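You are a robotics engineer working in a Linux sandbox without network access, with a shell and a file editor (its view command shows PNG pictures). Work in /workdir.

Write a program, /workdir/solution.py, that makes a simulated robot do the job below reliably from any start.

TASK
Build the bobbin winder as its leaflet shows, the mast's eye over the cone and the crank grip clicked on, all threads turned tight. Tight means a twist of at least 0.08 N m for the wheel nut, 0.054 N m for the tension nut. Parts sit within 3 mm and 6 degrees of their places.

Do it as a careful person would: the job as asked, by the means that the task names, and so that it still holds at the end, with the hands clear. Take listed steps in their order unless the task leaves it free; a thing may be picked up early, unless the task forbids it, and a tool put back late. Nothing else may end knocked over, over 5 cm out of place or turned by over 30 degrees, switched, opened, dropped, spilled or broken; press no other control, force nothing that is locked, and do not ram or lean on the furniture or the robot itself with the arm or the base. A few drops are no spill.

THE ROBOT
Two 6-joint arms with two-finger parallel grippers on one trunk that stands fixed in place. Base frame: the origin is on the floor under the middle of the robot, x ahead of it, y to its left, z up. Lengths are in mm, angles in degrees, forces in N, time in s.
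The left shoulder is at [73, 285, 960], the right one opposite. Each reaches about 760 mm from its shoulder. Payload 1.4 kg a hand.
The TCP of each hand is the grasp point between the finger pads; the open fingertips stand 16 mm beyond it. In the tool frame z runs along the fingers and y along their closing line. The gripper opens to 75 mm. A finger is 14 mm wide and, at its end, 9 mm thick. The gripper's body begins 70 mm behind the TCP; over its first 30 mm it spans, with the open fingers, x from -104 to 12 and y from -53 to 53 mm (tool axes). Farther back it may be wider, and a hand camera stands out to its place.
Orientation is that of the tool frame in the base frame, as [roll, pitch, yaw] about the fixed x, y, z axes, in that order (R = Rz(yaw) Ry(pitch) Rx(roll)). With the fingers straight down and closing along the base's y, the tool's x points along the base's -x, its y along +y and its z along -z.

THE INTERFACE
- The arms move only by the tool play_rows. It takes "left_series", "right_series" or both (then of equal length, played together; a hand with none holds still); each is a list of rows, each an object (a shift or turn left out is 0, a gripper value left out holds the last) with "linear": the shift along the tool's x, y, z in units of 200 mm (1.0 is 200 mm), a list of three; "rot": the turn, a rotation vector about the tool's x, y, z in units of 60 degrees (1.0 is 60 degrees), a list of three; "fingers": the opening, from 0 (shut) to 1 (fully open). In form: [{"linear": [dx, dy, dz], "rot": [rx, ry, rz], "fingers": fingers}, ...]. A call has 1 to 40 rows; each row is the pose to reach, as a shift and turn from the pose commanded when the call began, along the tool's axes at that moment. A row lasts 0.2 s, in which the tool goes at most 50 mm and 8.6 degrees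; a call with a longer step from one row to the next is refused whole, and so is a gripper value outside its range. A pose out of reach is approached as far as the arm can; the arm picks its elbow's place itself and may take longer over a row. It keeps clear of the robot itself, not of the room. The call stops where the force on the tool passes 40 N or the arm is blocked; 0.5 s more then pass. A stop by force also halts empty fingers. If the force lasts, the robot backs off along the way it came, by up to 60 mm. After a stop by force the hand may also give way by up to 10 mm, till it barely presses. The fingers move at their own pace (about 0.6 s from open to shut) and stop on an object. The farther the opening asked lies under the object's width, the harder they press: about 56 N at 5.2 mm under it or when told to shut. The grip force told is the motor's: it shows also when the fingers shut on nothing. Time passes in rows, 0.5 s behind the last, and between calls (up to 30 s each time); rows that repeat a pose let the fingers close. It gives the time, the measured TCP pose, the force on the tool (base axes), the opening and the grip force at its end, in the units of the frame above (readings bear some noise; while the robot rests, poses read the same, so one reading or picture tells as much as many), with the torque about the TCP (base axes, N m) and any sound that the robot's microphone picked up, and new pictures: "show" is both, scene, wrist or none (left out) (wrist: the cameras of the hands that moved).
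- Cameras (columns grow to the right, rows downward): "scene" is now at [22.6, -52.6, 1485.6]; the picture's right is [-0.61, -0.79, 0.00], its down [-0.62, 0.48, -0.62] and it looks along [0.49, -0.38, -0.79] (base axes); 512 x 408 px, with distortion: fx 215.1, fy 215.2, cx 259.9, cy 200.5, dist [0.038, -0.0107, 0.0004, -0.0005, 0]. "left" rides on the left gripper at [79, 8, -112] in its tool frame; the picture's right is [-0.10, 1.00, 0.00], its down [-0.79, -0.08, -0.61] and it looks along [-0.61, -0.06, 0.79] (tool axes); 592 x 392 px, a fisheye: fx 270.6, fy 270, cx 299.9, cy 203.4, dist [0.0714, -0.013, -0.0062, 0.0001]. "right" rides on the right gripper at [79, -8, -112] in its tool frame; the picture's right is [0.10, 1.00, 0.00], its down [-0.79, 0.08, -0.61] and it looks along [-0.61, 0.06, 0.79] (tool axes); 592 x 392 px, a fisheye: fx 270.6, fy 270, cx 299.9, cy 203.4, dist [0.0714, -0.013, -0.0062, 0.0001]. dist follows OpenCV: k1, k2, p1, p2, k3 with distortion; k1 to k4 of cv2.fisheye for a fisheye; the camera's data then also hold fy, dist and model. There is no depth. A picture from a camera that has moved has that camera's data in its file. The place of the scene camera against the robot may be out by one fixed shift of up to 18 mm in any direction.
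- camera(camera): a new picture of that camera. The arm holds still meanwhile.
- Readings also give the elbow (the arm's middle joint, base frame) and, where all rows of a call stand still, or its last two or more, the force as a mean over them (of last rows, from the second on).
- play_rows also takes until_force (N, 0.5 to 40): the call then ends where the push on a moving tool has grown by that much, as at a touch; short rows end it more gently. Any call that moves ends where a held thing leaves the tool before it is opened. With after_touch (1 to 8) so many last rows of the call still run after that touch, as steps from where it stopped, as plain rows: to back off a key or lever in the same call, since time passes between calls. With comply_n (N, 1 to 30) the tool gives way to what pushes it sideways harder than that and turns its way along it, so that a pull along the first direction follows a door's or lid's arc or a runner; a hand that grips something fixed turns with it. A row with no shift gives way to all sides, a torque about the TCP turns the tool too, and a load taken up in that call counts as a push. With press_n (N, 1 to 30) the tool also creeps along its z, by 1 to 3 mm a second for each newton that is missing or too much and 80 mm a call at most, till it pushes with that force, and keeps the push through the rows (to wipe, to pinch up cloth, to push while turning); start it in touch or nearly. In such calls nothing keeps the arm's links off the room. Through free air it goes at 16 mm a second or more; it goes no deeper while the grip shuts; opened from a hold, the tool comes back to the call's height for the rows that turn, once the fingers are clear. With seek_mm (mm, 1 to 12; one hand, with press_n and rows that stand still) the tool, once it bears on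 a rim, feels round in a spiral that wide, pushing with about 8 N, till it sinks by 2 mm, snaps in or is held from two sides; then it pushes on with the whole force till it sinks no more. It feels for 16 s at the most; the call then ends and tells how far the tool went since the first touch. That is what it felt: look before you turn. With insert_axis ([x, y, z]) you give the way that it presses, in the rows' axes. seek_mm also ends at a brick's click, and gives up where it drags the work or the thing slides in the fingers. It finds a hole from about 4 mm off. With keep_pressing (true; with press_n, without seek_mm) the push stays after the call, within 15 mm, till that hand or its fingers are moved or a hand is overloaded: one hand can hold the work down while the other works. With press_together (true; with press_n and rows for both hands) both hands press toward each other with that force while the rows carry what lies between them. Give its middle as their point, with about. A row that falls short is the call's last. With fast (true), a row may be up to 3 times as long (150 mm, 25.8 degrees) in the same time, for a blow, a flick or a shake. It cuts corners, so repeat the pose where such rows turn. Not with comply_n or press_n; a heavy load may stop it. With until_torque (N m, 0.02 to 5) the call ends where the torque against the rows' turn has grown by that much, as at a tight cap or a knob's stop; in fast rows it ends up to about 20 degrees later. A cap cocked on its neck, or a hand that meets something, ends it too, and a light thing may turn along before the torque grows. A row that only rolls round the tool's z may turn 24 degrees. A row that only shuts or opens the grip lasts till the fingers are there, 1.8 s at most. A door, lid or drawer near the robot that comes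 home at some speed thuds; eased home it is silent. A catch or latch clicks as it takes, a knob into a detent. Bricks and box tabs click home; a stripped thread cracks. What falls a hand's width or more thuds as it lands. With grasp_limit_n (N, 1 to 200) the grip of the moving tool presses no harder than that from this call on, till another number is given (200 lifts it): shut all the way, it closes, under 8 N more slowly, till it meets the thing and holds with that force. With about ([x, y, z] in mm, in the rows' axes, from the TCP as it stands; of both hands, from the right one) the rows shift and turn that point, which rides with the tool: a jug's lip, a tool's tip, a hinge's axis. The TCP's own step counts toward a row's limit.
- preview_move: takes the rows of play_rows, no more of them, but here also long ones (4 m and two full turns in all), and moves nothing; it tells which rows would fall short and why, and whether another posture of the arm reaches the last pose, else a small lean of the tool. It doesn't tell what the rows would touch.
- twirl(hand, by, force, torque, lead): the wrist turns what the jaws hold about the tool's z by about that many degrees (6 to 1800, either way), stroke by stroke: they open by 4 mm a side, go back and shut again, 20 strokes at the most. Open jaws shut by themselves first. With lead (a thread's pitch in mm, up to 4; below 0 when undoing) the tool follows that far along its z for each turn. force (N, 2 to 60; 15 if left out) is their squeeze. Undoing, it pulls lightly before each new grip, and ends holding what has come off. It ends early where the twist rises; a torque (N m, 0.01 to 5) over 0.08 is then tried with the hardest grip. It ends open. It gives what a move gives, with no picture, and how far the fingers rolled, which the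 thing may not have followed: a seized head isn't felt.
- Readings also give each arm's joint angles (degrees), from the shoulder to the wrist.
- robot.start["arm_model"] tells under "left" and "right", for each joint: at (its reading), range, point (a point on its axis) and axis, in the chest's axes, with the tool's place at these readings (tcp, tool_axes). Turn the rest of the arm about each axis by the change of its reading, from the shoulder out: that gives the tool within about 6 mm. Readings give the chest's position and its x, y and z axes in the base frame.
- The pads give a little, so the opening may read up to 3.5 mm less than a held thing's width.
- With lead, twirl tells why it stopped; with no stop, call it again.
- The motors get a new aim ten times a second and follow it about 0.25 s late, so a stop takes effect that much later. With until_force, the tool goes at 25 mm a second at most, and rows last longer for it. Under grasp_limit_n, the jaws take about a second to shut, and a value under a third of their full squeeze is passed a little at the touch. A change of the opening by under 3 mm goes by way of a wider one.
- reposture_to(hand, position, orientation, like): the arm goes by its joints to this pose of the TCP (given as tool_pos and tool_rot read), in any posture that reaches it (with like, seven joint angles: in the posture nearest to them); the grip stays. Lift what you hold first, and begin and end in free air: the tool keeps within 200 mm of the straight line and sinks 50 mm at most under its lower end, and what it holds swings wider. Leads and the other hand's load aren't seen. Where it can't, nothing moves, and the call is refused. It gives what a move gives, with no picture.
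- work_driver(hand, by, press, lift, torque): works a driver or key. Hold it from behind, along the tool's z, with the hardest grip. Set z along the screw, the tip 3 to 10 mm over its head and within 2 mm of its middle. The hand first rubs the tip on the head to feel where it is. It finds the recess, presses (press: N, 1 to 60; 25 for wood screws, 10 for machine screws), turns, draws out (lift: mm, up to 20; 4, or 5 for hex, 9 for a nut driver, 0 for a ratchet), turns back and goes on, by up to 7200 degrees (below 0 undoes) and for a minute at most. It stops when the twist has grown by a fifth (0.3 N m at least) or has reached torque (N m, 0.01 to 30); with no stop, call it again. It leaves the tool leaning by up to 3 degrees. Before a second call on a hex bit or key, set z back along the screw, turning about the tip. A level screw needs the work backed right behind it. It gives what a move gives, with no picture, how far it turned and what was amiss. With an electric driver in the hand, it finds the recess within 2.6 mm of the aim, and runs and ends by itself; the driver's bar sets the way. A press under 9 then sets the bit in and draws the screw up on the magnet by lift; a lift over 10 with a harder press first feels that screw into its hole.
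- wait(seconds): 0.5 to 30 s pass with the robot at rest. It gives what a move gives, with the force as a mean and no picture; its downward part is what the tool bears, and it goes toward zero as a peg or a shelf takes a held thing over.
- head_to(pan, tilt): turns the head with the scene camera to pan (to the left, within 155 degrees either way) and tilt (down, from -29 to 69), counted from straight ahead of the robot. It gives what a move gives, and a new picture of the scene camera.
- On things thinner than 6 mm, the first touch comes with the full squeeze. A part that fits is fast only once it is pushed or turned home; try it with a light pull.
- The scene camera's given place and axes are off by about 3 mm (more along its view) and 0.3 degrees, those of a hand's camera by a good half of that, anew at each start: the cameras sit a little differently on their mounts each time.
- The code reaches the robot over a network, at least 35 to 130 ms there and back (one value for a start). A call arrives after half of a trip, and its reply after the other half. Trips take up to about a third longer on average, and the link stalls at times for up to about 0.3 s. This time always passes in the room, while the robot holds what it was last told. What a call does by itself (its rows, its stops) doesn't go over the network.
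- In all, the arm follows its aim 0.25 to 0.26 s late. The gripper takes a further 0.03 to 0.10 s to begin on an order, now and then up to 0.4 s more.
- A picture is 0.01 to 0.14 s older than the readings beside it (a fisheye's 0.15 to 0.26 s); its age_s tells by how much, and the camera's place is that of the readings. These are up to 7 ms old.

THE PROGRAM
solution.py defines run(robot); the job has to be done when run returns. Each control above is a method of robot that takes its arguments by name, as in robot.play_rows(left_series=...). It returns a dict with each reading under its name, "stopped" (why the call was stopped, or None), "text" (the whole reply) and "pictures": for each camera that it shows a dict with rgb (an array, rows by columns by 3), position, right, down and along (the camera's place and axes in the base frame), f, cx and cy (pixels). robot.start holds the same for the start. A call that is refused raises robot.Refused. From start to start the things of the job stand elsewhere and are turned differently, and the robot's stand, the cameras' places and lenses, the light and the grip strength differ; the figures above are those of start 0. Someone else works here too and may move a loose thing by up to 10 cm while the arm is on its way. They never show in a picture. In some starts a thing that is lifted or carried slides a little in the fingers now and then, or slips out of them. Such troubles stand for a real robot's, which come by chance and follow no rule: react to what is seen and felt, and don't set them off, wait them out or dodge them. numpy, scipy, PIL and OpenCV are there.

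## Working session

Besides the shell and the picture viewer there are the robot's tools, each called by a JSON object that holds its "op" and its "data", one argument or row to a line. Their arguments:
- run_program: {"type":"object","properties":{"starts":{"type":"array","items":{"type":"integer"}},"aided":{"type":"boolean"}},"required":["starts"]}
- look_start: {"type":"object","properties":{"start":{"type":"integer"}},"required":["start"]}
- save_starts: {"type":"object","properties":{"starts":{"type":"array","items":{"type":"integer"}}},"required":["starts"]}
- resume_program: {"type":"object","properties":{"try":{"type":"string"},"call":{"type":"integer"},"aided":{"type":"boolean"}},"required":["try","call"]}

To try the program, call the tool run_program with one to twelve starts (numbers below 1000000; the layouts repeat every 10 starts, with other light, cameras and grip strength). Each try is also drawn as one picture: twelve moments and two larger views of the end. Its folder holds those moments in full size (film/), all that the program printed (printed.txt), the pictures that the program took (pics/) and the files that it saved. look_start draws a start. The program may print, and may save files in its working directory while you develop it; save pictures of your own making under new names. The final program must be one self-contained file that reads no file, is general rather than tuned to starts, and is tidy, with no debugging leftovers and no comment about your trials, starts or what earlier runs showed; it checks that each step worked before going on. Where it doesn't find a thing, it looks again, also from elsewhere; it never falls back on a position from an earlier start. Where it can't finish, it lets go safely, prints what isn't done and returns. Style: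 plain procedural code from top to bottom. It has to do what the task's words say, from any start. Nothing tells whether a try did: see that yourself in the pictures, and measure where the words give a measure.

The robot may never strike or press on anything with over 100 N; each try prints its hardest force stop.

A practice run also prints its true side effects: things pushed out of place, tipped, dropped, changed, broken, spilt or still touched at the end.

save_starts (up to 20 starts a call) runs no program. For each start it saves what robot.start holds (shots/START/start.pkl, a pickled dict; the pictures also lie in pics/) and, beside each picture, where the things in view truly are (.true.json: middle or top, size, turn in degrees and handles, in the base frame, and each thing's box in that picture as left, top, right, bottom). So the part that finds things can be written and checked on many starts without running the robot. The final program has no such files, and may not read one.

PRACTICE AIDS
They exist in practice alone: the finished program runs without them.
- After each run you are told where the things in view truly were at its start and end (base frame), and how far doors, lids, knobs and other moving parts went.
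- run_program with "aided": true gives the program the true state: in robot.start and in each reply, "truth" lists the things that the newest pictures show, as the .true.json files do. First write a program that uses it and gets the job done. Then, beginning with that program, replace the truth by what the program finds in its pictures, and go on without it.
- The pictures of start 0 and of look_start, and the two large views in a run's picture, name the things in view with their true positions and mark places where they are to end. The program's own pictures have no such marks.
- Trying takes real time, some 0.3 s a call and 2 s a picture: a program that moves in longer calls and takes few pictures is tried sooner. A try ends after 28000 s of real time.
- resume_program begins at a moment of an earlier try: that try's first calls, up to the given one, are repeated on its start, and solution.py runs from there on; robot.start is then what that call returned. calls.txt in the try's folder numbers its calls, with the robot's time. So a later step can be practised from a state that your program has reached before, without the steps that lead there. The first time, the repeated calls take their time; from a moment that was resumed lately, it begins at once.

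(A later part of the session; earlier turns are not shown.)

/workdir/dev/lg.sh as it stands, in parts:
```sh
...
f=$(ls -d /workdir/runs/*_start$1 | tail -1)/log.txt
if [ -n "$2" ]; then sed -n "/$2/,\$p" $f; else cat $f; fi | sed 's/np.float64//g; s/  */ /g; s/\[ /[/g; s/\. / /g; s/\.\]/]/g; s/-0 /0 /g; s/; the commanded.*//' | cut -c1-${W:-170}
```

```bash
cd /workdir && f() { grep -E "STEP|PRINT|END|DRAG|DROPPED|detour| pick |seated|FOUND|guesses|FIND|laid|picked|GAVE|ENOUGH|Error" runs/036_start$1/log.txt | sed -n '/STEP/,$p' | sed 's/np.float64//g; s/array//g' | cut -c1-190; }; f 167 | head -70; grep " find " runs/036_start167/log.txt | head -20
```

```text
[84 173] STEP disc 0
[87 181]  pick disc right tilt 15 at [ 0.  2. 15.]
[90 185]   see disc pick 0.79 0.83 [-0.1  0.9  2.4]
[92 188]   see disc pick 0.56 0.26 [-0.2  0.3  1. ]
[95 192]  picked w 24.8 sc 0.78 slip [-0.4  0.2  0.   0.  -0.3  0.3] err [ 0.2  0.3 -1.6  1. ]
[110 212]  seated True 1 seen [0.2 0.2 0.8] true [0.5 0.2 0.5 0. ]
[110 212] STEP disc 0
[110 212]  FIND AGAIN disc
[140 260]  pick disc right tilt 20 at [-1. -3. 15.]
[143 267]   see disc pick 0.56 0.41 [0.6 3.9 1.7]
[146 273]   see disc pick 0.51 0.19 [-0.2  0.7 -0.2]
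[151 280]  picked w 23.4 sc 0.38 slip [-0.   0.1  0.  -0.1  0.1  0.1] err [   5.6 -124.1  -28.8    0. ]
[179 350]  seated True 1 seen [ 0.1  0.2 -0.3] true [ 0.5  0.2 -4.5  0. ]
[179 350] STEP spring 0
[182 356]  pick spring right tilt 30 at [-4.  1. 21.]
[185 361]   see spring pick 0.65 0.42 [-0.1  0.6  0.4]
[188 367]   see spring pick 0.47 0.27 [ 0.2  0.3 -0.2]
[191 370]  picked w 10.3 sc 0.52 slip [ 0.  -0.1 -0.   0.7  0.1  1.1] err [-1.1  4.3 -1.   0. ]
[196 380] DROPPED spring topple [-286.   38.   15.]
[196 380] PRINT Trying the spring again: dropped
[202 389] STEP spring 1
[208 398]  FIND AGAIN spring
[211 402]    guesses 1 0 [((0.65), [-292, 31, 0], 0), ((0.5), [-350, -444, 0], 0), ((0.4), [-367, -17, 0], 0)]
[211 402]    guesses 1 10 [((0.65), [-292, 31, 0], 0), ((0.51), [-303, 25, 5], 90), ((0.5), [-302, 23, 5], 90)]
[214 409]    guesses 2 10 [((0.73), [51, -71, 0], 0), ((0.71), [-295, 31, 0], 0), ((0.55), [62, -81, 0], 0)]
[217 416]    guesses 3 10 [((0.83), [134, 52, 0], 0), ((0.71), [-295, 31, 0], 0), ((0.54), [-303, 25, 5], 90)]
[220 420]    guesses 4 10 [((0.71), [-295, 31, 0], 0), ((0.54), [-303, 25, 5], 90), ((0.53), [-294, 17, 5], 90)]
[220 420]   FOUND True spring (([-295.,   31.,    8.]), 0) true []
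[220 420]  pick spring right tilt 15 at [-2.  1. 21.]
[223 428]   see spring pick 0.53 0.25 [ 0.7 -2.6  0.3]
[226 434]   see spring pick 0.44 0.14 [ 0.1  0.4 -0. ]
[229 437]  picked w 9.9 sc 0.54 slip [ 0.   0.  -0.  -0.2 -0.4 -0. ] err [ 0.6  4.8  2.7 66. ]
[302 636] PRINT Trying the spring again: the spring didn't go on
[310 651]  laid spring [ 468. -492.  740.] err [-3.9  5.8 -2.  90. ]
[313 657] STEP spring 2
[319 666]  pick spring right tilt 15 at [-2.  1. 21.]
[322 670]   see spring pick 0.5 0.23 [ 0.5  4.  -0.3]
[325 676]   see spring pick 0.37 0.24 [ 0.2 -0.  -0.1]
[328 679]  picked w 10.0 sc 0.7 slip [-0.   0.1  0.  -1.1  0.2 -1. ] err [ 0.2  2.3  0.1 90. ]
[397 873] PRINT Trying the spring again: the spring didn't go on
[400 877] STEP spring 3
[470 1071] PRINT Trying the spring again: the spring didn't go on
[478 1086]  laid spring [ 468. -492.  740.] err [-1.8  3.7 -2.  90. ]
[481 1091] STEP spring 4
[487 1104]  FIND AGAIN spring
[490 1108]    guesses 1 0 [((0.85), [31, -50, 0], 0), ((0.79), [95, -55, 0], 0), ((0.58), [-370, -17, 0], 0)]
[490 1108]    guesses 1 10 [((0.85), [31, -50, 0], 0), ((0.79), [95, -55, 0], 0), ((0.58), [-370, -17, 0], 0)]
[493 1117]    guesses 2 10 [((0.6), [-294, -29, 0], 0), ((0.51), [-367, -18, 0], 0), ((0.46), [115, -62, 0], 0)]
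[496 1124]    guesses 3 10 [((0.62), [-294, -30, 0], 0), ((0.51), [-369, -19, 0], 0), ((0.46), [115, -62, 0], 0)]
[499 1129]    guesses 4 10 [((0.63), [-294, -31, 0], 0), ((0.52), [-369, -19, 0], 0), ((0.45), [115, -62, 0], 0)]
[502 1137]    guesses 5 10 [((0.63), [-294, -31, 0], 0), ((0.52), [122, 64, 0], 0), ((0.42), [87, 63, 0], 0)]
[505 1142]    guesses 6 10 [((0.63), [-294, -31, 0], 0), ((0.52), [-369, -19, 0], 0), ((0.41), [-345, 87, 0], 0)]
[508 1150]   FOUND False spring False true [([-296.0, -28.0, 6.0], 90)]
[526 1175]    guesses 13 0 [((0.64), [-294, -30, 0], 0), ((0.59), [-373, -20, 0], 0), ((0.48), [-331, 105, 0], 0)]
[526 1175]    guesses 13 10 [((0.64), [-294, -30, 0], 0), ((0.59), [-373, -20, 0], 0), ((0.48), [-331, 105, 0], 0)]
[529 1189]    guesses 14 10 [((0.6), [-373, -20, 0], 0), ((0.59), [-295, -26, 0], 0), ((0.48), [-331, 105, 0], 0)]
[532 1196]    guesses 15 10 [((0.63), [-372, -19, 0], 0), ((0.6), [-293, -29, 0], 0), ((0.48), [-331, 105, 0], 0)]
[535 1202]    guesses 16 10 [((0.62), [-372, -19, 0], 0), ((0.59), [-296, -28, 0], 0), ((0.53), [-331, 105, 0], 0)]
[538 1206]    guesses 17 10 [((0.62), [-372, -19, 0], 0), ((0.59), [-296, -28, 0], 0), ((0.5), [-351, 83, 0], 0)]
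[543 1218]    guesses 18 10 [((0.62), [-372, -19, 0], 0), ((0.59), [-296, -28, 0], 0), ((0.65), [76, 270, 5], 90)]
[548 1229]   FOUND False spring False true []
[548 1229] PRINT Trying the spring again: the spring was not found
[554 1237] STEP spring 5
[554 1237]  FIND AGAIN spring
[563 1249] ENOUGH
[563 1249] END cpu 148.48
[63 95]  find wheel True 8 [-0.4  2.4 -0.1  0. ]
[63 95]  find cone True 8 [0.8 1.3 0.4 0. ]
[63 95]  find board True 8 [-272.   -64.   -70.9   92. ]
[63 95]  find block True 8 [-50.4 207.7 -71.   92. ]
[63 95]  find rod True 8 [-1.4  2.7 -0.5  0. ]
[63 95]  find washer True 8 [-0.2  0.  -0.6  0. ]
[63 95]  find disc True 8 [ 1.  -0.2 -0.3  0. ]
[81 156]  find disc False 14 
[81 156]  find seat True 14 [-0.   0.1 -0.1  0. ]
[81 156]  find crank grip True 14 [ 1.1 -0.3 -0.   0. ]
[81 156]  find bobbin True 14 [ 0.7 -0.  -0.   0. ]
[81 156]  find tension nut True 14 None
[81 156]  find tyre True 14 None
[81 156]  find wheel nut True 14 [ 0.1 -1.1 -0.5  0. ]
[81 156]  find mast True 14 [-1.2  0.3 -3.8 92. ]
[84 173]  find spindle True 15 [ 2.5  0.4 -0.5  0. ]
[84 173]  find spring True 15 None
[140 260]  find disc True 10 [  10.6 -123.8   12.4    0. ]
[220 420]  find spring True 4 None
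[508 1150]  find spring False 7 
```

```bash
cd /workdir && f() { grep -E "STEP|PRINT|END|DRAG|DROPPED|detour| pick |seated|FOUND|guesses|FIND|laid|picked|GAVE|ENOUGH|Error" runs/036_start$1/log.txt | sed -n '/STEP/,$p' | sed 's/np.float64//g; s/array//g' | grep -v "see " | cut -c1-170; }; f 160; f 163; f 164
```

```text
[81 184] STEP washer 0
[84 195]  pick washer right tilt 25 at [-1.  4. 15.]
[92 206]  picked w 20.2 sc 0.7 slip [-0.1 -0.1  0.  -0.1  0.2 -0.3] err [ 1.8 -0.4 -0.9  0. ]
[97 215] DROPPED washer mouth [ 54. -14.  70.]
[97 215] PRINT Trying the washer again: dropped
[103 223] STEP washer 1
[109 231]  FIND AGAIN washer
[112 235]    guesses 1 0 [((0.53), [179, -9, 0], 0), ((0.53), [182, -2, 0], 0), ((0.49), [177, -9, 0], 0)]
[115 242]    guesses 2 0 [((0.8), [-102, -146, 0], 0), ((0.56), [-100, -148, 0], 0), ((0.55), [184, 1, 0], 0)]
[115 242]   FOUND True board (([-102., -146.,    3.]), 0) true []
[115 242]    guesses 2 0 [((1.09), [71, -72, 0], 0), ((0.57), [-162, -148, 13], 0), ((0.46), [-278, -132, 0], 0)]
[115 242]    guesses 2 0 [((1.09), [71, -72, 0], 0), ((0.57), [-162, -148, 13], 0), ((0.46), [-278, -132, 0], 0)]
[115 242]   FOUND True washer (([ 71., -72.,   2.]), 0) true [([71.0, -73.0, 2.0], 0)]
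[115 242]  pick washer right tilt 30 at [-4. -0. 15.]
[125 264]  picked w 20.5 sc 0.7 slip [ 0.  -0.6 -0.  -0.   0.2 -0.1] err [ 1.1 -0.   0.1  0. ]
[141 287]  seated True 1 seen [-0.  -0.1  0.1] true [-0.5 -0.2  0.5  0. ]
[141 287] STEP spindle 0
[144 292]  pick spindle right tilt 20 at [-3.  1. 29.]
[153 305]  picked w 16.6 sc 0.6 slip [-0.4 -1.4 -0.   0.7 -0.1 -0. ] err [-1.  -0.3 -0.4  0. ]
[158 318] DROPPED spindle topple [-175. -257.   19.]
[158 318] PRINT Trying the spindle again: dropped
[164 327] STEP spindle 1
[170 338]  FIND AGAIN spindle
[173 342]    guesses 1 0 [((1.0), [-164, -259, 0], 0), ((0.24), [-135, -230, 0], 0)]
[173 342]    guesses 1 0 [((1.0), [-164, -259, 0], 0), ((0.24), [-135, -230, 0], 0)]
[173 342]   FOUND True spindle (([-164., -259.,   18.]), 0) true [([-163.0, -258.0, 18.0], 0)]
[173 342]  pick spindle right tilt 20 at [-2. -3. 29.]
[181 354]  picked w 16.4 sc 0.57 slip [-0.2  0.   0.   0.  -0.2 -0. ] err [ 1.4  1.1 -0.3  0. ]
[197 394]  seated True 1 seen [-0.1 -0.1 -0.3] true [-1.1  0.1  0.5  0. ]
[197 394] STEP tyre 0
[200 400]  pick tyre right tilt 20 at [-3. -0. 19.]
[208 411]  picked w 25.0 sc 0.79 slip [-0.1 -0.4  0.   0.2  0.1  0.2] err [ 1.  -1.7  0.8  1. ]
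[213 421] DROPPED tyre plate [-110.   30.   38.]
[213 421] PRINT Trying the tyre again: dropped
[219 428] STEP tyre 1
[225 436]  FIND AGAIN tyre
[228 440]    guesses 1 0 [((0.51), [273, 169, 0], 0), ((0.44), [283, 120, 0], 0), ((0.44), [325, 162, 0], 0)]
[228 440]    guesses 1 10 [((0.56), [-108, 22, 20], 0), ((0.51), [-105, 21, 20], 0), ((0.51), [273, 169, 0], 0)]
[231 446]    guesses 2 10 [((0.85), [-109, 28, 20], 0), ((0.59), [-105, 26, 20], 0), ((0.59), [-106, 22, 20], 0)]
[231 446]   FOUND True tyre (([-109.,   28.,   24.]), 0) true [([-110.0, 27.0, 25.0], 0)]
[231 446]  pick tyre right tilt 25 at [-4. -1. 19.]
[240 461]  picked w 26.0 sc 0.72 slip [-0.3 -0.3  0.   0.4  0.4  0.6] err [ 0.3 -2.8  1.   3. ]
[273 538]  seated True 1 seen [-0.3  0.1 -0.4] true [-0.2  0.2  0.8  0. ]
[273 538] END cpu 110.35
[86 170] STEP rod 0
[91 195]  pick rod right tilt 15 at [ 1.  2. 52.]
[99 206]  picked w 4.5 sc 0.61 slip [-1.2  0.2 -0.  -0.3 -1.4  0.4] err [ 1.2 -2.3  0.3  0. ]
[104 218] DROPPED rod topple [-246.  -42.   14.]
[104 218] PRINT Trying the rod again: dropped
[110 226] STEP rod 1
[113 232]  pick rod right tilt 48 at [ 0.  1. 52.]
[116 238] PRINT Trying the rod again: the rod isn't where it was
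[122 246] STEP rod 2
[128 256]  FIND AGAIN rod
[131 260]    guesses 1 0 [((0.64), [-324, -86, 0], 0), ((0.61), [-326, -37, 0], 0), ((0.38), [-187, -120, 0], 0)]
[136 273]    guesses 2 0 [((0.66), [-327, -35, 0], 0), ((0.4), [-91, -105, 0], 0), ((0.4), [-230, -150, 0], 0)]
[139 281]    guesses 3 0 [((0.72), [248, 2, 0], 0), ((0.65), [246, 1, 0], 0), ((0.6), [308, 8, 0], 0)]
[144 293]    guesses 4 0 [((0.94), [231, 4, 0], 0), ((0.63), [230, 6, 0], 0), ((0.6), [230, 6, 0], 0)]
[144 293]   FOUND True block (([231.,   4.,  11.]), 0) true []
[144 293]    guesses 4 0 [((0.35), [256, 5, 6], 9), ((0.3), [206, 2, 6], 9)]
[144 293]    guesses 4 10 [((1.23), [-240, -44, 5], 91), ((1.18), [-241, -43, 5], 91), ((1.18), [-242, -44, 5], 91)]
[147 322]    guesses 5 10 [((1.34), [-241, -44, 5], 91), ((1.22), [-240, -44, 5], 91), ((1.22), [-241, -44, 5], 91)]
[147 322]   FOUND True rod (([-217.,  -79.,    4.]), 91) true [([-217.0, -79.0, 4.0], 91)]
[147 322]  pick rod right tilt 21 at [-8.  0. 77.]
[159 342]  picked w 4.5 sc 0.75 slip [-0.1  0.  -0.   0.9 -0.2  0.5] err [ 24.9 -37.8 -43.5  91. ]
[176 372]  seated True 2 seen [-0.1 -0.1 -0.4] true [ 0.   0.  -0.5  0. ]
[176 372] STEP seat 0
[179 377]  pick seat right tilt 10 at [-1. -1. 27.]
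[188 390]  picked w 20.3 sc 0.73 slip [-0.7  0.9  0.  -0.4 -0.3 -0. ] err [-0.6 -0.6  0.1  1. ]
[193 398] DROPPED seat mouth [-87.  -5. 126.]
[193 398] PRINT Trying the seat again: dropped
[199 409] STEP seat 1
[212 439]  FIND AGAIN seat
[215 446]    guesses 1 0 [((0.52), [159, 94, 0], 0), ((0.5), [61, 91, 0], 0), ((0.48), [-15, 88, 0], 0)]
[215 446]    guesses 1 10 [((0.7), [-55, -5, 20], 0), ((0.7), [-54, -5, 20], 0), ((0.52), [159, 94, 0], 0)]
[220 460]    guesses 2 10 [((0.86), [-54, -6, 20], 0), ((0.86), [-54, -6, 20], 0), ((0.57), [59, 91, 0], 0)]
[220 460]   FOUND True seat (([-54.,  -6.,  34.]), 0) true [([-54.0, -6.0, 34.0], 0)]
[220 460]  seated False 3 seen [41.6  0.   0.5] true [41.3 -0.3  0.4  0. ]
[225 472] STEP seat 2
[228 476]  pick seat right tilt 10 at [ 0. -2. 27.]
[236 488]  picked w 19.7 sc 0.72 slip [-1.1 -0.   0.   0.1 -0.6 -0.2] err [ 0.6 -0.2 -0.4  0. ]
[255 518]  seated True 1 seen [-0.9 -0.1  0.9] true [-1. -0.  0.  0.]
[255 518] STEP cone 0
[261 532]  pick cone right tilt 40 at [-2.  5. 79.]
[269 541]  picked w 29.5 sc 0.79 slip [ 0.   0.3 -0.  -0.8  1.   0.7] err [-0.2 -1.7 -0.3  0. ]
[274 554] DROPPED cone topple [ 220. -134.   24.]
[274 554] PRINT Trying the cone again: dropped
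[280 563] STEP cone 1
[286 572]  FIND AGAIN cone
[289 576]    guesses 1 0 [((0.64), [201, -88, 0], 0), ((0.56), [189, -61, 0], 0)]
[289 576]    guesses 1 10 [((0.76), [213, -120, 20], 94), ((0.64), [201, -88, 0], 0), ((0.56), [189, -61, 0], 0)]
[292 586]    guesses 2 10 [((0.76), [213, -119, 20], 94), ((0.52), [222, -116, 20], 94), ((0.51), [201, -95, 0], 0)]
[292 586]   FOUND True cone (([195., -75.,  16.]), 94) true [([196.0, -74.0, 16.0], 94)]
[292 586]  detour cone 47
[292 586]  pick cone right tilt 26 at [-8.  0. 67.]
[300 602]  picked w 29.9 sc 0.39 slip [-0.   0.3  0.  -2.  -0.1 -1.4] err [-17.2  45.3 -53.4  94. ]
[308 620]  laid cone [428. -14. 760.] err [-46.   -6.7 -51.5  94. ]
[313 632]  pick cone left tilt 34 at [-8.  0. 59.]
[323 647]  picked w 32.5 sc 0.77 slip [ 0.4 -0.7 -0.  -0.8  0.3  4.2] err [-43.5  -6.8 -53.   94. ]
[344 674]  seated True 1 seen [-0.6  1.1  0.3] true [ 0.  -1.   0.5  0. ]
[344 674] END cpu 155.71
[94 195] STEP rod 0
[99 219]  pick rod left tilt 50 at [ 7.  2. 81.]
[107 229]  picked w 4.3 sc 0.67 slip [-0.1  0.1 -0.  -0.8 -0.7  1.5] err [ 0.3 -0.8 -1.6  0. ]
[112 238] DROPPED rod mouth [-103.    1.   34.]
[112 238] PRINT Trying the rod again: dropped
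[118 246] STEP rod 1
[121 250]  pick rod left tilt 5 at [ 1.  0. 52.]
[124 255] PRINT Trying the rod again: the rod isn't where it was
[130 262] STEP rod 2
[136 272]  FIND AGAIN rod
[139 275]    guesses 1 0 [((0.36), [174, 13, 6], 2), ((0.33), [224, 20, 6], 9)]
[139 275]    guesses 1 10 [((0.74), [-103, 1, 20], 0), ((0.62), [-86, -82, 0], 0), ((0.62), [-86, -82, 0], 0)]
[142 286]    guesses 2 10 [((1.0), [-103, 1, 20], 0), ((0.54), [40, -5, 20], 0), ((0.45), [-97, 81, 0], 0)]
[142 286]   FOUND True rod (([-103.,    1.,   63.]), 0) true [([-101.0, 1.0, 62.0], 0)]
[142 286]  pick rod left tilt 15 at [-2.  1. 52.]
[151 300]  picked w 4.5 sc 0.8 slip [-0.4 -0.8  0.   0.5 -0.4 -0.1] err [-2.  -1.1  1.5  0. ]
[169 333]  seated True 2 seen [-0.2  0.  -0.1] true [-0.3 -0.7 -0.5  0. ]
[169 333] STEP seat 0
[172 338]  pick seat left tilt 11 at [-1.  1. 27.]
[180 348]  picked w 19.0 sc 0.74 slip [ 0.4 -0.1 -0.  -0.1  0.4 -0. ] err [ 0.3 -0.7 -0.9  1. ]
[185 361] DROPPED seat plate [10. -1. 35.]
[185 361] PRINT Trying the seat again: dropped
[191 368] STEP seat 1
[197 377]  FIND AGAIN seat
[200 383]    guesses 1 0 [((0.44), [223, 97, 0], 0), ((0.44), [-69, 96, 0], 0), ((0.43), [-9, 97, 0], 0)]
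[200 383]    guesses 1 10 [((0.76), [9, 0, 20], 0), ((0.61), [-4, -2, 42], 118), ((0.54), [-4, -2, 42], 118)]
[203 391]    guesses 2 10 [((0.92), [9, 0, 20], 0), ((0.59), [-4, -2, 42], 118), ((0.54), [-4, -2, 42], 118)]
[203 391]   FOUND True seat (([ 9., -0., 34.]), 0) true [([8.0, 0.0, 34.0], 0)]
[203 391]  pick seat left tilt 15 at [-2.  1. 27.]
[213 411]  picked w 19.3 sc 0.72 slip [ 0.  -0.4 -0.  -0.8  0.7 -0.8] err [-0.1 -0.3 -0.6  0. ]
[233 440]  seated True 1 seen [-0.4  0.4  1.1] true [0.4 0.  0.  0. ]
[233 440] STEP cone 0
[236 447]  pick cone left tilt 60 at [-1.  8. 76.]
[246 462]  picked w 29.3 sc 0.7 slip [-0.2 -0.5 -0.   0.7  1.1  0.6] err [-0.4 -1.3 -0.6  1. ]
[251 473] DROPPED cone mouth [-94. -16. 106.]
[251 473] PRINT Trying the cone again: dropped
[257 482] STEP cone 1
[263 492]  FIND AGAIN cone
[266 496]    guesses 1 0 []
[266 496]    guesses 1 10 [((0.32), [-107, -9, 40], 94), ((0.31), [-100, -16, 40], 94), ((0.25), [-104, -12, 40], 94)]
[269 505]    guesses 2 10 [((0.35), [-107, -9, 40], 94), ((0.32), [-100, -16, 40], 94), ((0.29), [-104, -12, 40], 94)]
[272 513]    guesses 3 10 [((0.31), [-107, -9, 40], 94), ((0.3), [-100, -16, 40], 94), ((0.27), [-104, -12, 40], 94)]
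[275 518]    guesses 4 10 [((0.31), [-105, 54, 0], 0), ((0.25), [-107, -9, 40], 94), ((0.25), [-100, -16, 40], 94)]
[278 525]    guesses 5 10 [((0.38), [-107, -9, 40], 94), ((0.33), [-100, -16, 40], 94), ((0.29), [-104, -12, 40], 94)]
[281 532]    guesses 6 10 [((0.26), [-107, 54, 0], 0), ((0.26), [-107, -9, 40], 94), ((0.25), [-116, 6, 40], 94)]
[284 541]   FOUND False cone False true [([-95.0, -4.0, 72.0], 0)]
[302 568]    guesses 13 0 [((0.26), [-113, 54, 0], 0), ((0.16), [150, 9, 0], 0), ((0.12), [192, -59, 0], 0)]
[302 568]    guesses 13 10 [((0.41), [-105, -78, 40], 94), ((0.31), [-126, -79, 40], 94), ((0.3), [-98, 10, 40], 94)]
[305 587]    guesses 14 10 [((0.41), [-105, -78, 40], 94), ((0.31), [-126, -79, 40], 94), ((0.3), [-98, 10, 40], 94)]
[308 593]    guesses 15 10 [((0.4), [-105, -78, 40], 94), ((0.32), [-126, -79, 40], 94), ((0.25), [-113, 54, 0], 0)]
[311 601]    guesses 16 10 [((0.4), [-105, -78, 40], 94), ((0.32), [-126, -79, 40], 94), ((0.24), [-98, 10, 40], 94)]
[314 609]    guesses 17 10 [((0.4), [-105, -78, 40], 94), ((0.32), [-126, -79, 40], 94), ((0.24), [-98, 10, 40], 94)]
[317 617]    guesses 18 10 [((0.4), [-105, -78, 40], 94), ((0.32), [-126, -79, 40], 94), ((0.24), [-98, 10, 40], 94)]
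[320 626]   FOUND False cone False true [([-94.0, -6.0, 72.0], 0)]
[320 626] PRINT Trying the cone again: the cone was not found
[326 634] STEP cone 2
[326 634]  FIND AGAIN cone
[344 658]    guesses 6 0 [((0.2), [-107, 54, 0], 0), ((0.12), [192, -59, 0], 0)]
[344 658]    guesses 6 10 [((0.34), [-95, -18, 40], 94), ((0.3), [-89, -16, 40], 94), ((0.25), [-91, -15, 40], 94)]
[347 671]    guesses 7 10 [((0.35), [-95, -18, 40], 94), ((0.26), [-89, -16, 40], 94), ((0.22), [-91, -15, 40], 94)]
[350 679]    guesses 8 10 [((0.37), [-95, -18, 40], 94), ((0.32), [-41, 97, 0], 0), ((0.27), [-89, -16, 40], 94)]
[353 685]    guesses 9 10 [((0.25), [-95, -18, 40], 94), ((0.2), [-41, 97, 0], 0), ((0.18), [-89, -16, 40], 94)]
[356 692]    guesses 10 10 [((0.25), [-95, -18, 40], 94), ((0.18), [-89, -16, 40], 94), ((0.17), [-39, 97, 0], 0)]
[359 701]    guesses 11 10 [((0.25), [-95, -18, 40], 94), ((0.18), [-89, -16, 40], 94), ((0.17), [-39, 97, 0], 0)]
[364 716]   FOUND False cone False true [([-93.0, -6.0, 72.0], 0)]
[364 716] PRINT Trying the cone again: the cone was not found
[372 730] STEP cone 3
[372 730]  FIND AGAIN cone
[392 765]    guesses 6 0 [((0.27), [-131, 46, 0], 0), ((0.21), [150, 11, 0], 0), ((0.19), [-41, 67, 0], 0)]
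[392 765]    guesses 6 10 [((0.38), [-94, -17, 40], 94), ((0.33), [-98, 77, 40], 94), ((0.28), [-103, 77, 40], 94)]
[397 787]    guesses 7 10 [((0.37), [-94, -17, 40], 94), ((0.27), [-98, 77, 40], 94), ((0.22), [-95, 80, 0], 0)]
[400 795]    guesses 8 10 [((0.42), [-94, -17, 40], 94), ((0.24), [-98, 77, 40], 94), ((0.22), [150, 11, 0], 0)]
[403 803]    guesses 9 10 [((0.42), [-94, -17, 40], 94), ((0.24), [-98, 77, 40], 94), ((0.21), [150, 11, 0], 0)]
[406 810]    guesses 10 10 [((0.42), [-94, -17, 40], 94), ((0.27), [150, 11, 0], 0), ((0.24), [-98, 77, 40], 94)]
[409 820]    guesses 11 10 [((0.3), [-94, -17, 40], 94), ((0.27), [150, 11, 0], 0), ((0.09), [-98, 77, 40], 94)]
[412 828]   FOUND False cone False true [([-93.0, -6.0, 72.0], 0)]
[412 828] PRINT Trying the cone again: the cone was not found
[418 836] STEP cone 4
[418 836]  FIND AGAIN cone
[436 862]    guesses 6 0 [((0.18), [-117, 54, 0], 0), ((0.17), [150, 9, 0], 0), ((0.14), [196, -57, 0], 0)]
[436 862]    guesses 6 10 [((0.47), [-92, -17, 40], 94), ((0.37), [-86, -15, 40], 94), ((0.36), [-126, 70, 40], 94)]
[439 878]    guesses 7 10 [((0.39), [-92, -17, 40], 94), ((0.31), [-86, -15, 40], 94), ((0.29), [-126, 70, 40], 94)]
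[442 886] PRINT Trying the cone again: something holds the left arm back
[448 893] STEP cone 5
[454 902]  FIND AGAIN cone
[457 906]    guesses 1 0 [((0.18), [149, 11, 0], 0), ((0.1), [-78, -84, 0], 0), ((0.09), [-63, -124, 0], 0)]
[457 906]    guesses 1 10 [((0.49), [-105, -10, 40], 95), ((0.42), [-106, -10, 40], 94), ((0.39), [-102, -14, 40], 94)]
[460 916]    guesses 2 10 [((0.35), [-105, -10, 40], 95), ((0.32), [-106, -10, 40], 94), ((0.31), [-102, -14, 40], 94)]
[463 925]    guesses 3 10 [((0.35), [-105, -10, 40], 95), ((0.35), [-106, -10, 40], 94), ((0.33), [-102, -14, 40], 94)]
[466 931]    guesses 4 10 [((0.35), [-105, -10, 40], 95), ((0.35), [-106, -10, 40], 94), ((0.33), [-102, -14, 40], 94)]
[469 940]    guesses 5 10 [((0.25), [-135, 22, 0], 0), ((0.23), [-102, -14, 40], 94), ((0.22), [-106, -10, 40], 94)]
[472 948]    guesses 6 10 [((0.25), [-102, -14, 40], 94), ((0.24), [-106, -10, 40], 94), ((0.23), [-105, -8, 40], 94)]
[475 957]   FOUND False cone False true [([-94.0, -6.0, 72.0], 0)]
[493 984]    guesses 13 0 [((0.16), [149, 11, 0], 0), ((0.1), [190, -53, 0], 0)]
[493 984]    guesses 13 10 [((0.25), [-90, 10, 40], 94), ((0.21), [-138, 45, 40], 94), ((0.2), [-140, 38, 40], 94)]
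[496 1003] PRINT Trying the cone again: something holds the left arm back
[502 1011] STEP cone 6
[511 1030]  seated False 3 seen [2.3 0.2 0.3] true [ 1.9 -1.3  0.5  0. ]
[514 1039] STEP cone 7
[514 1039]  pick cone left tilt 21 at [-3.  2. 79.]
[520 1050]  picked w 29.1 sc 0.7 slip [-0.  0. -0. -0. -0.  0.] err [ 0.6 -2.  -0.1  0. ]
[529 1058]  seated True 1 seen [ 1.2  1.  -0. ] true [0.4 0.  0.5 0. ]
[529 1058] END cpu 292.7
```

```bash
cd /workdir; wc -l src/*; cat dev/build.sh; cat dev/sub.py
```

```text
    97 src/a_geometry.py
    81 src/b_kit.py
   440 src/c_arm.py
   338 src/d_see.py
   259 src/e_room.py
   421 src/f_find.py
   267 src/g_plan.py
   764 src/h_handle.py
  2667 total
#!/bin/sh
# usage: build.sh [experiment file]; "final" leaves the hook out
cd /workdir
if [ "$1" = final ]; then cat src/*.py > solution.py; else cat src/*.py dev/hook.py dev/aid.py $1 > solution.py; fi
python -m py_compile solution.py && wc -l solution.py
def sub(f,a,b,n=1):
    f=[x for x in __import__('glob').glob('/workdir/src/*.py') if x.split('/')[-1].startswith(f)][0] if '/' not in f else f
    s=open(f).read(); assert a in s,(f,a); open(f,'w').write(s.replace(a,b,n))
def between(f,a,b,new):
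    f=[x for x in __import__('glob').glob('/workdir/src/*.py') if x.split('/')[-1].startswith(f)][0] if '/' not in f else f
    s=open(f).read(); i=s.index(a); j=s.index(b,i+1) if b else len(s); open(f,'w').write(s[:i]+new+s[j:])
```

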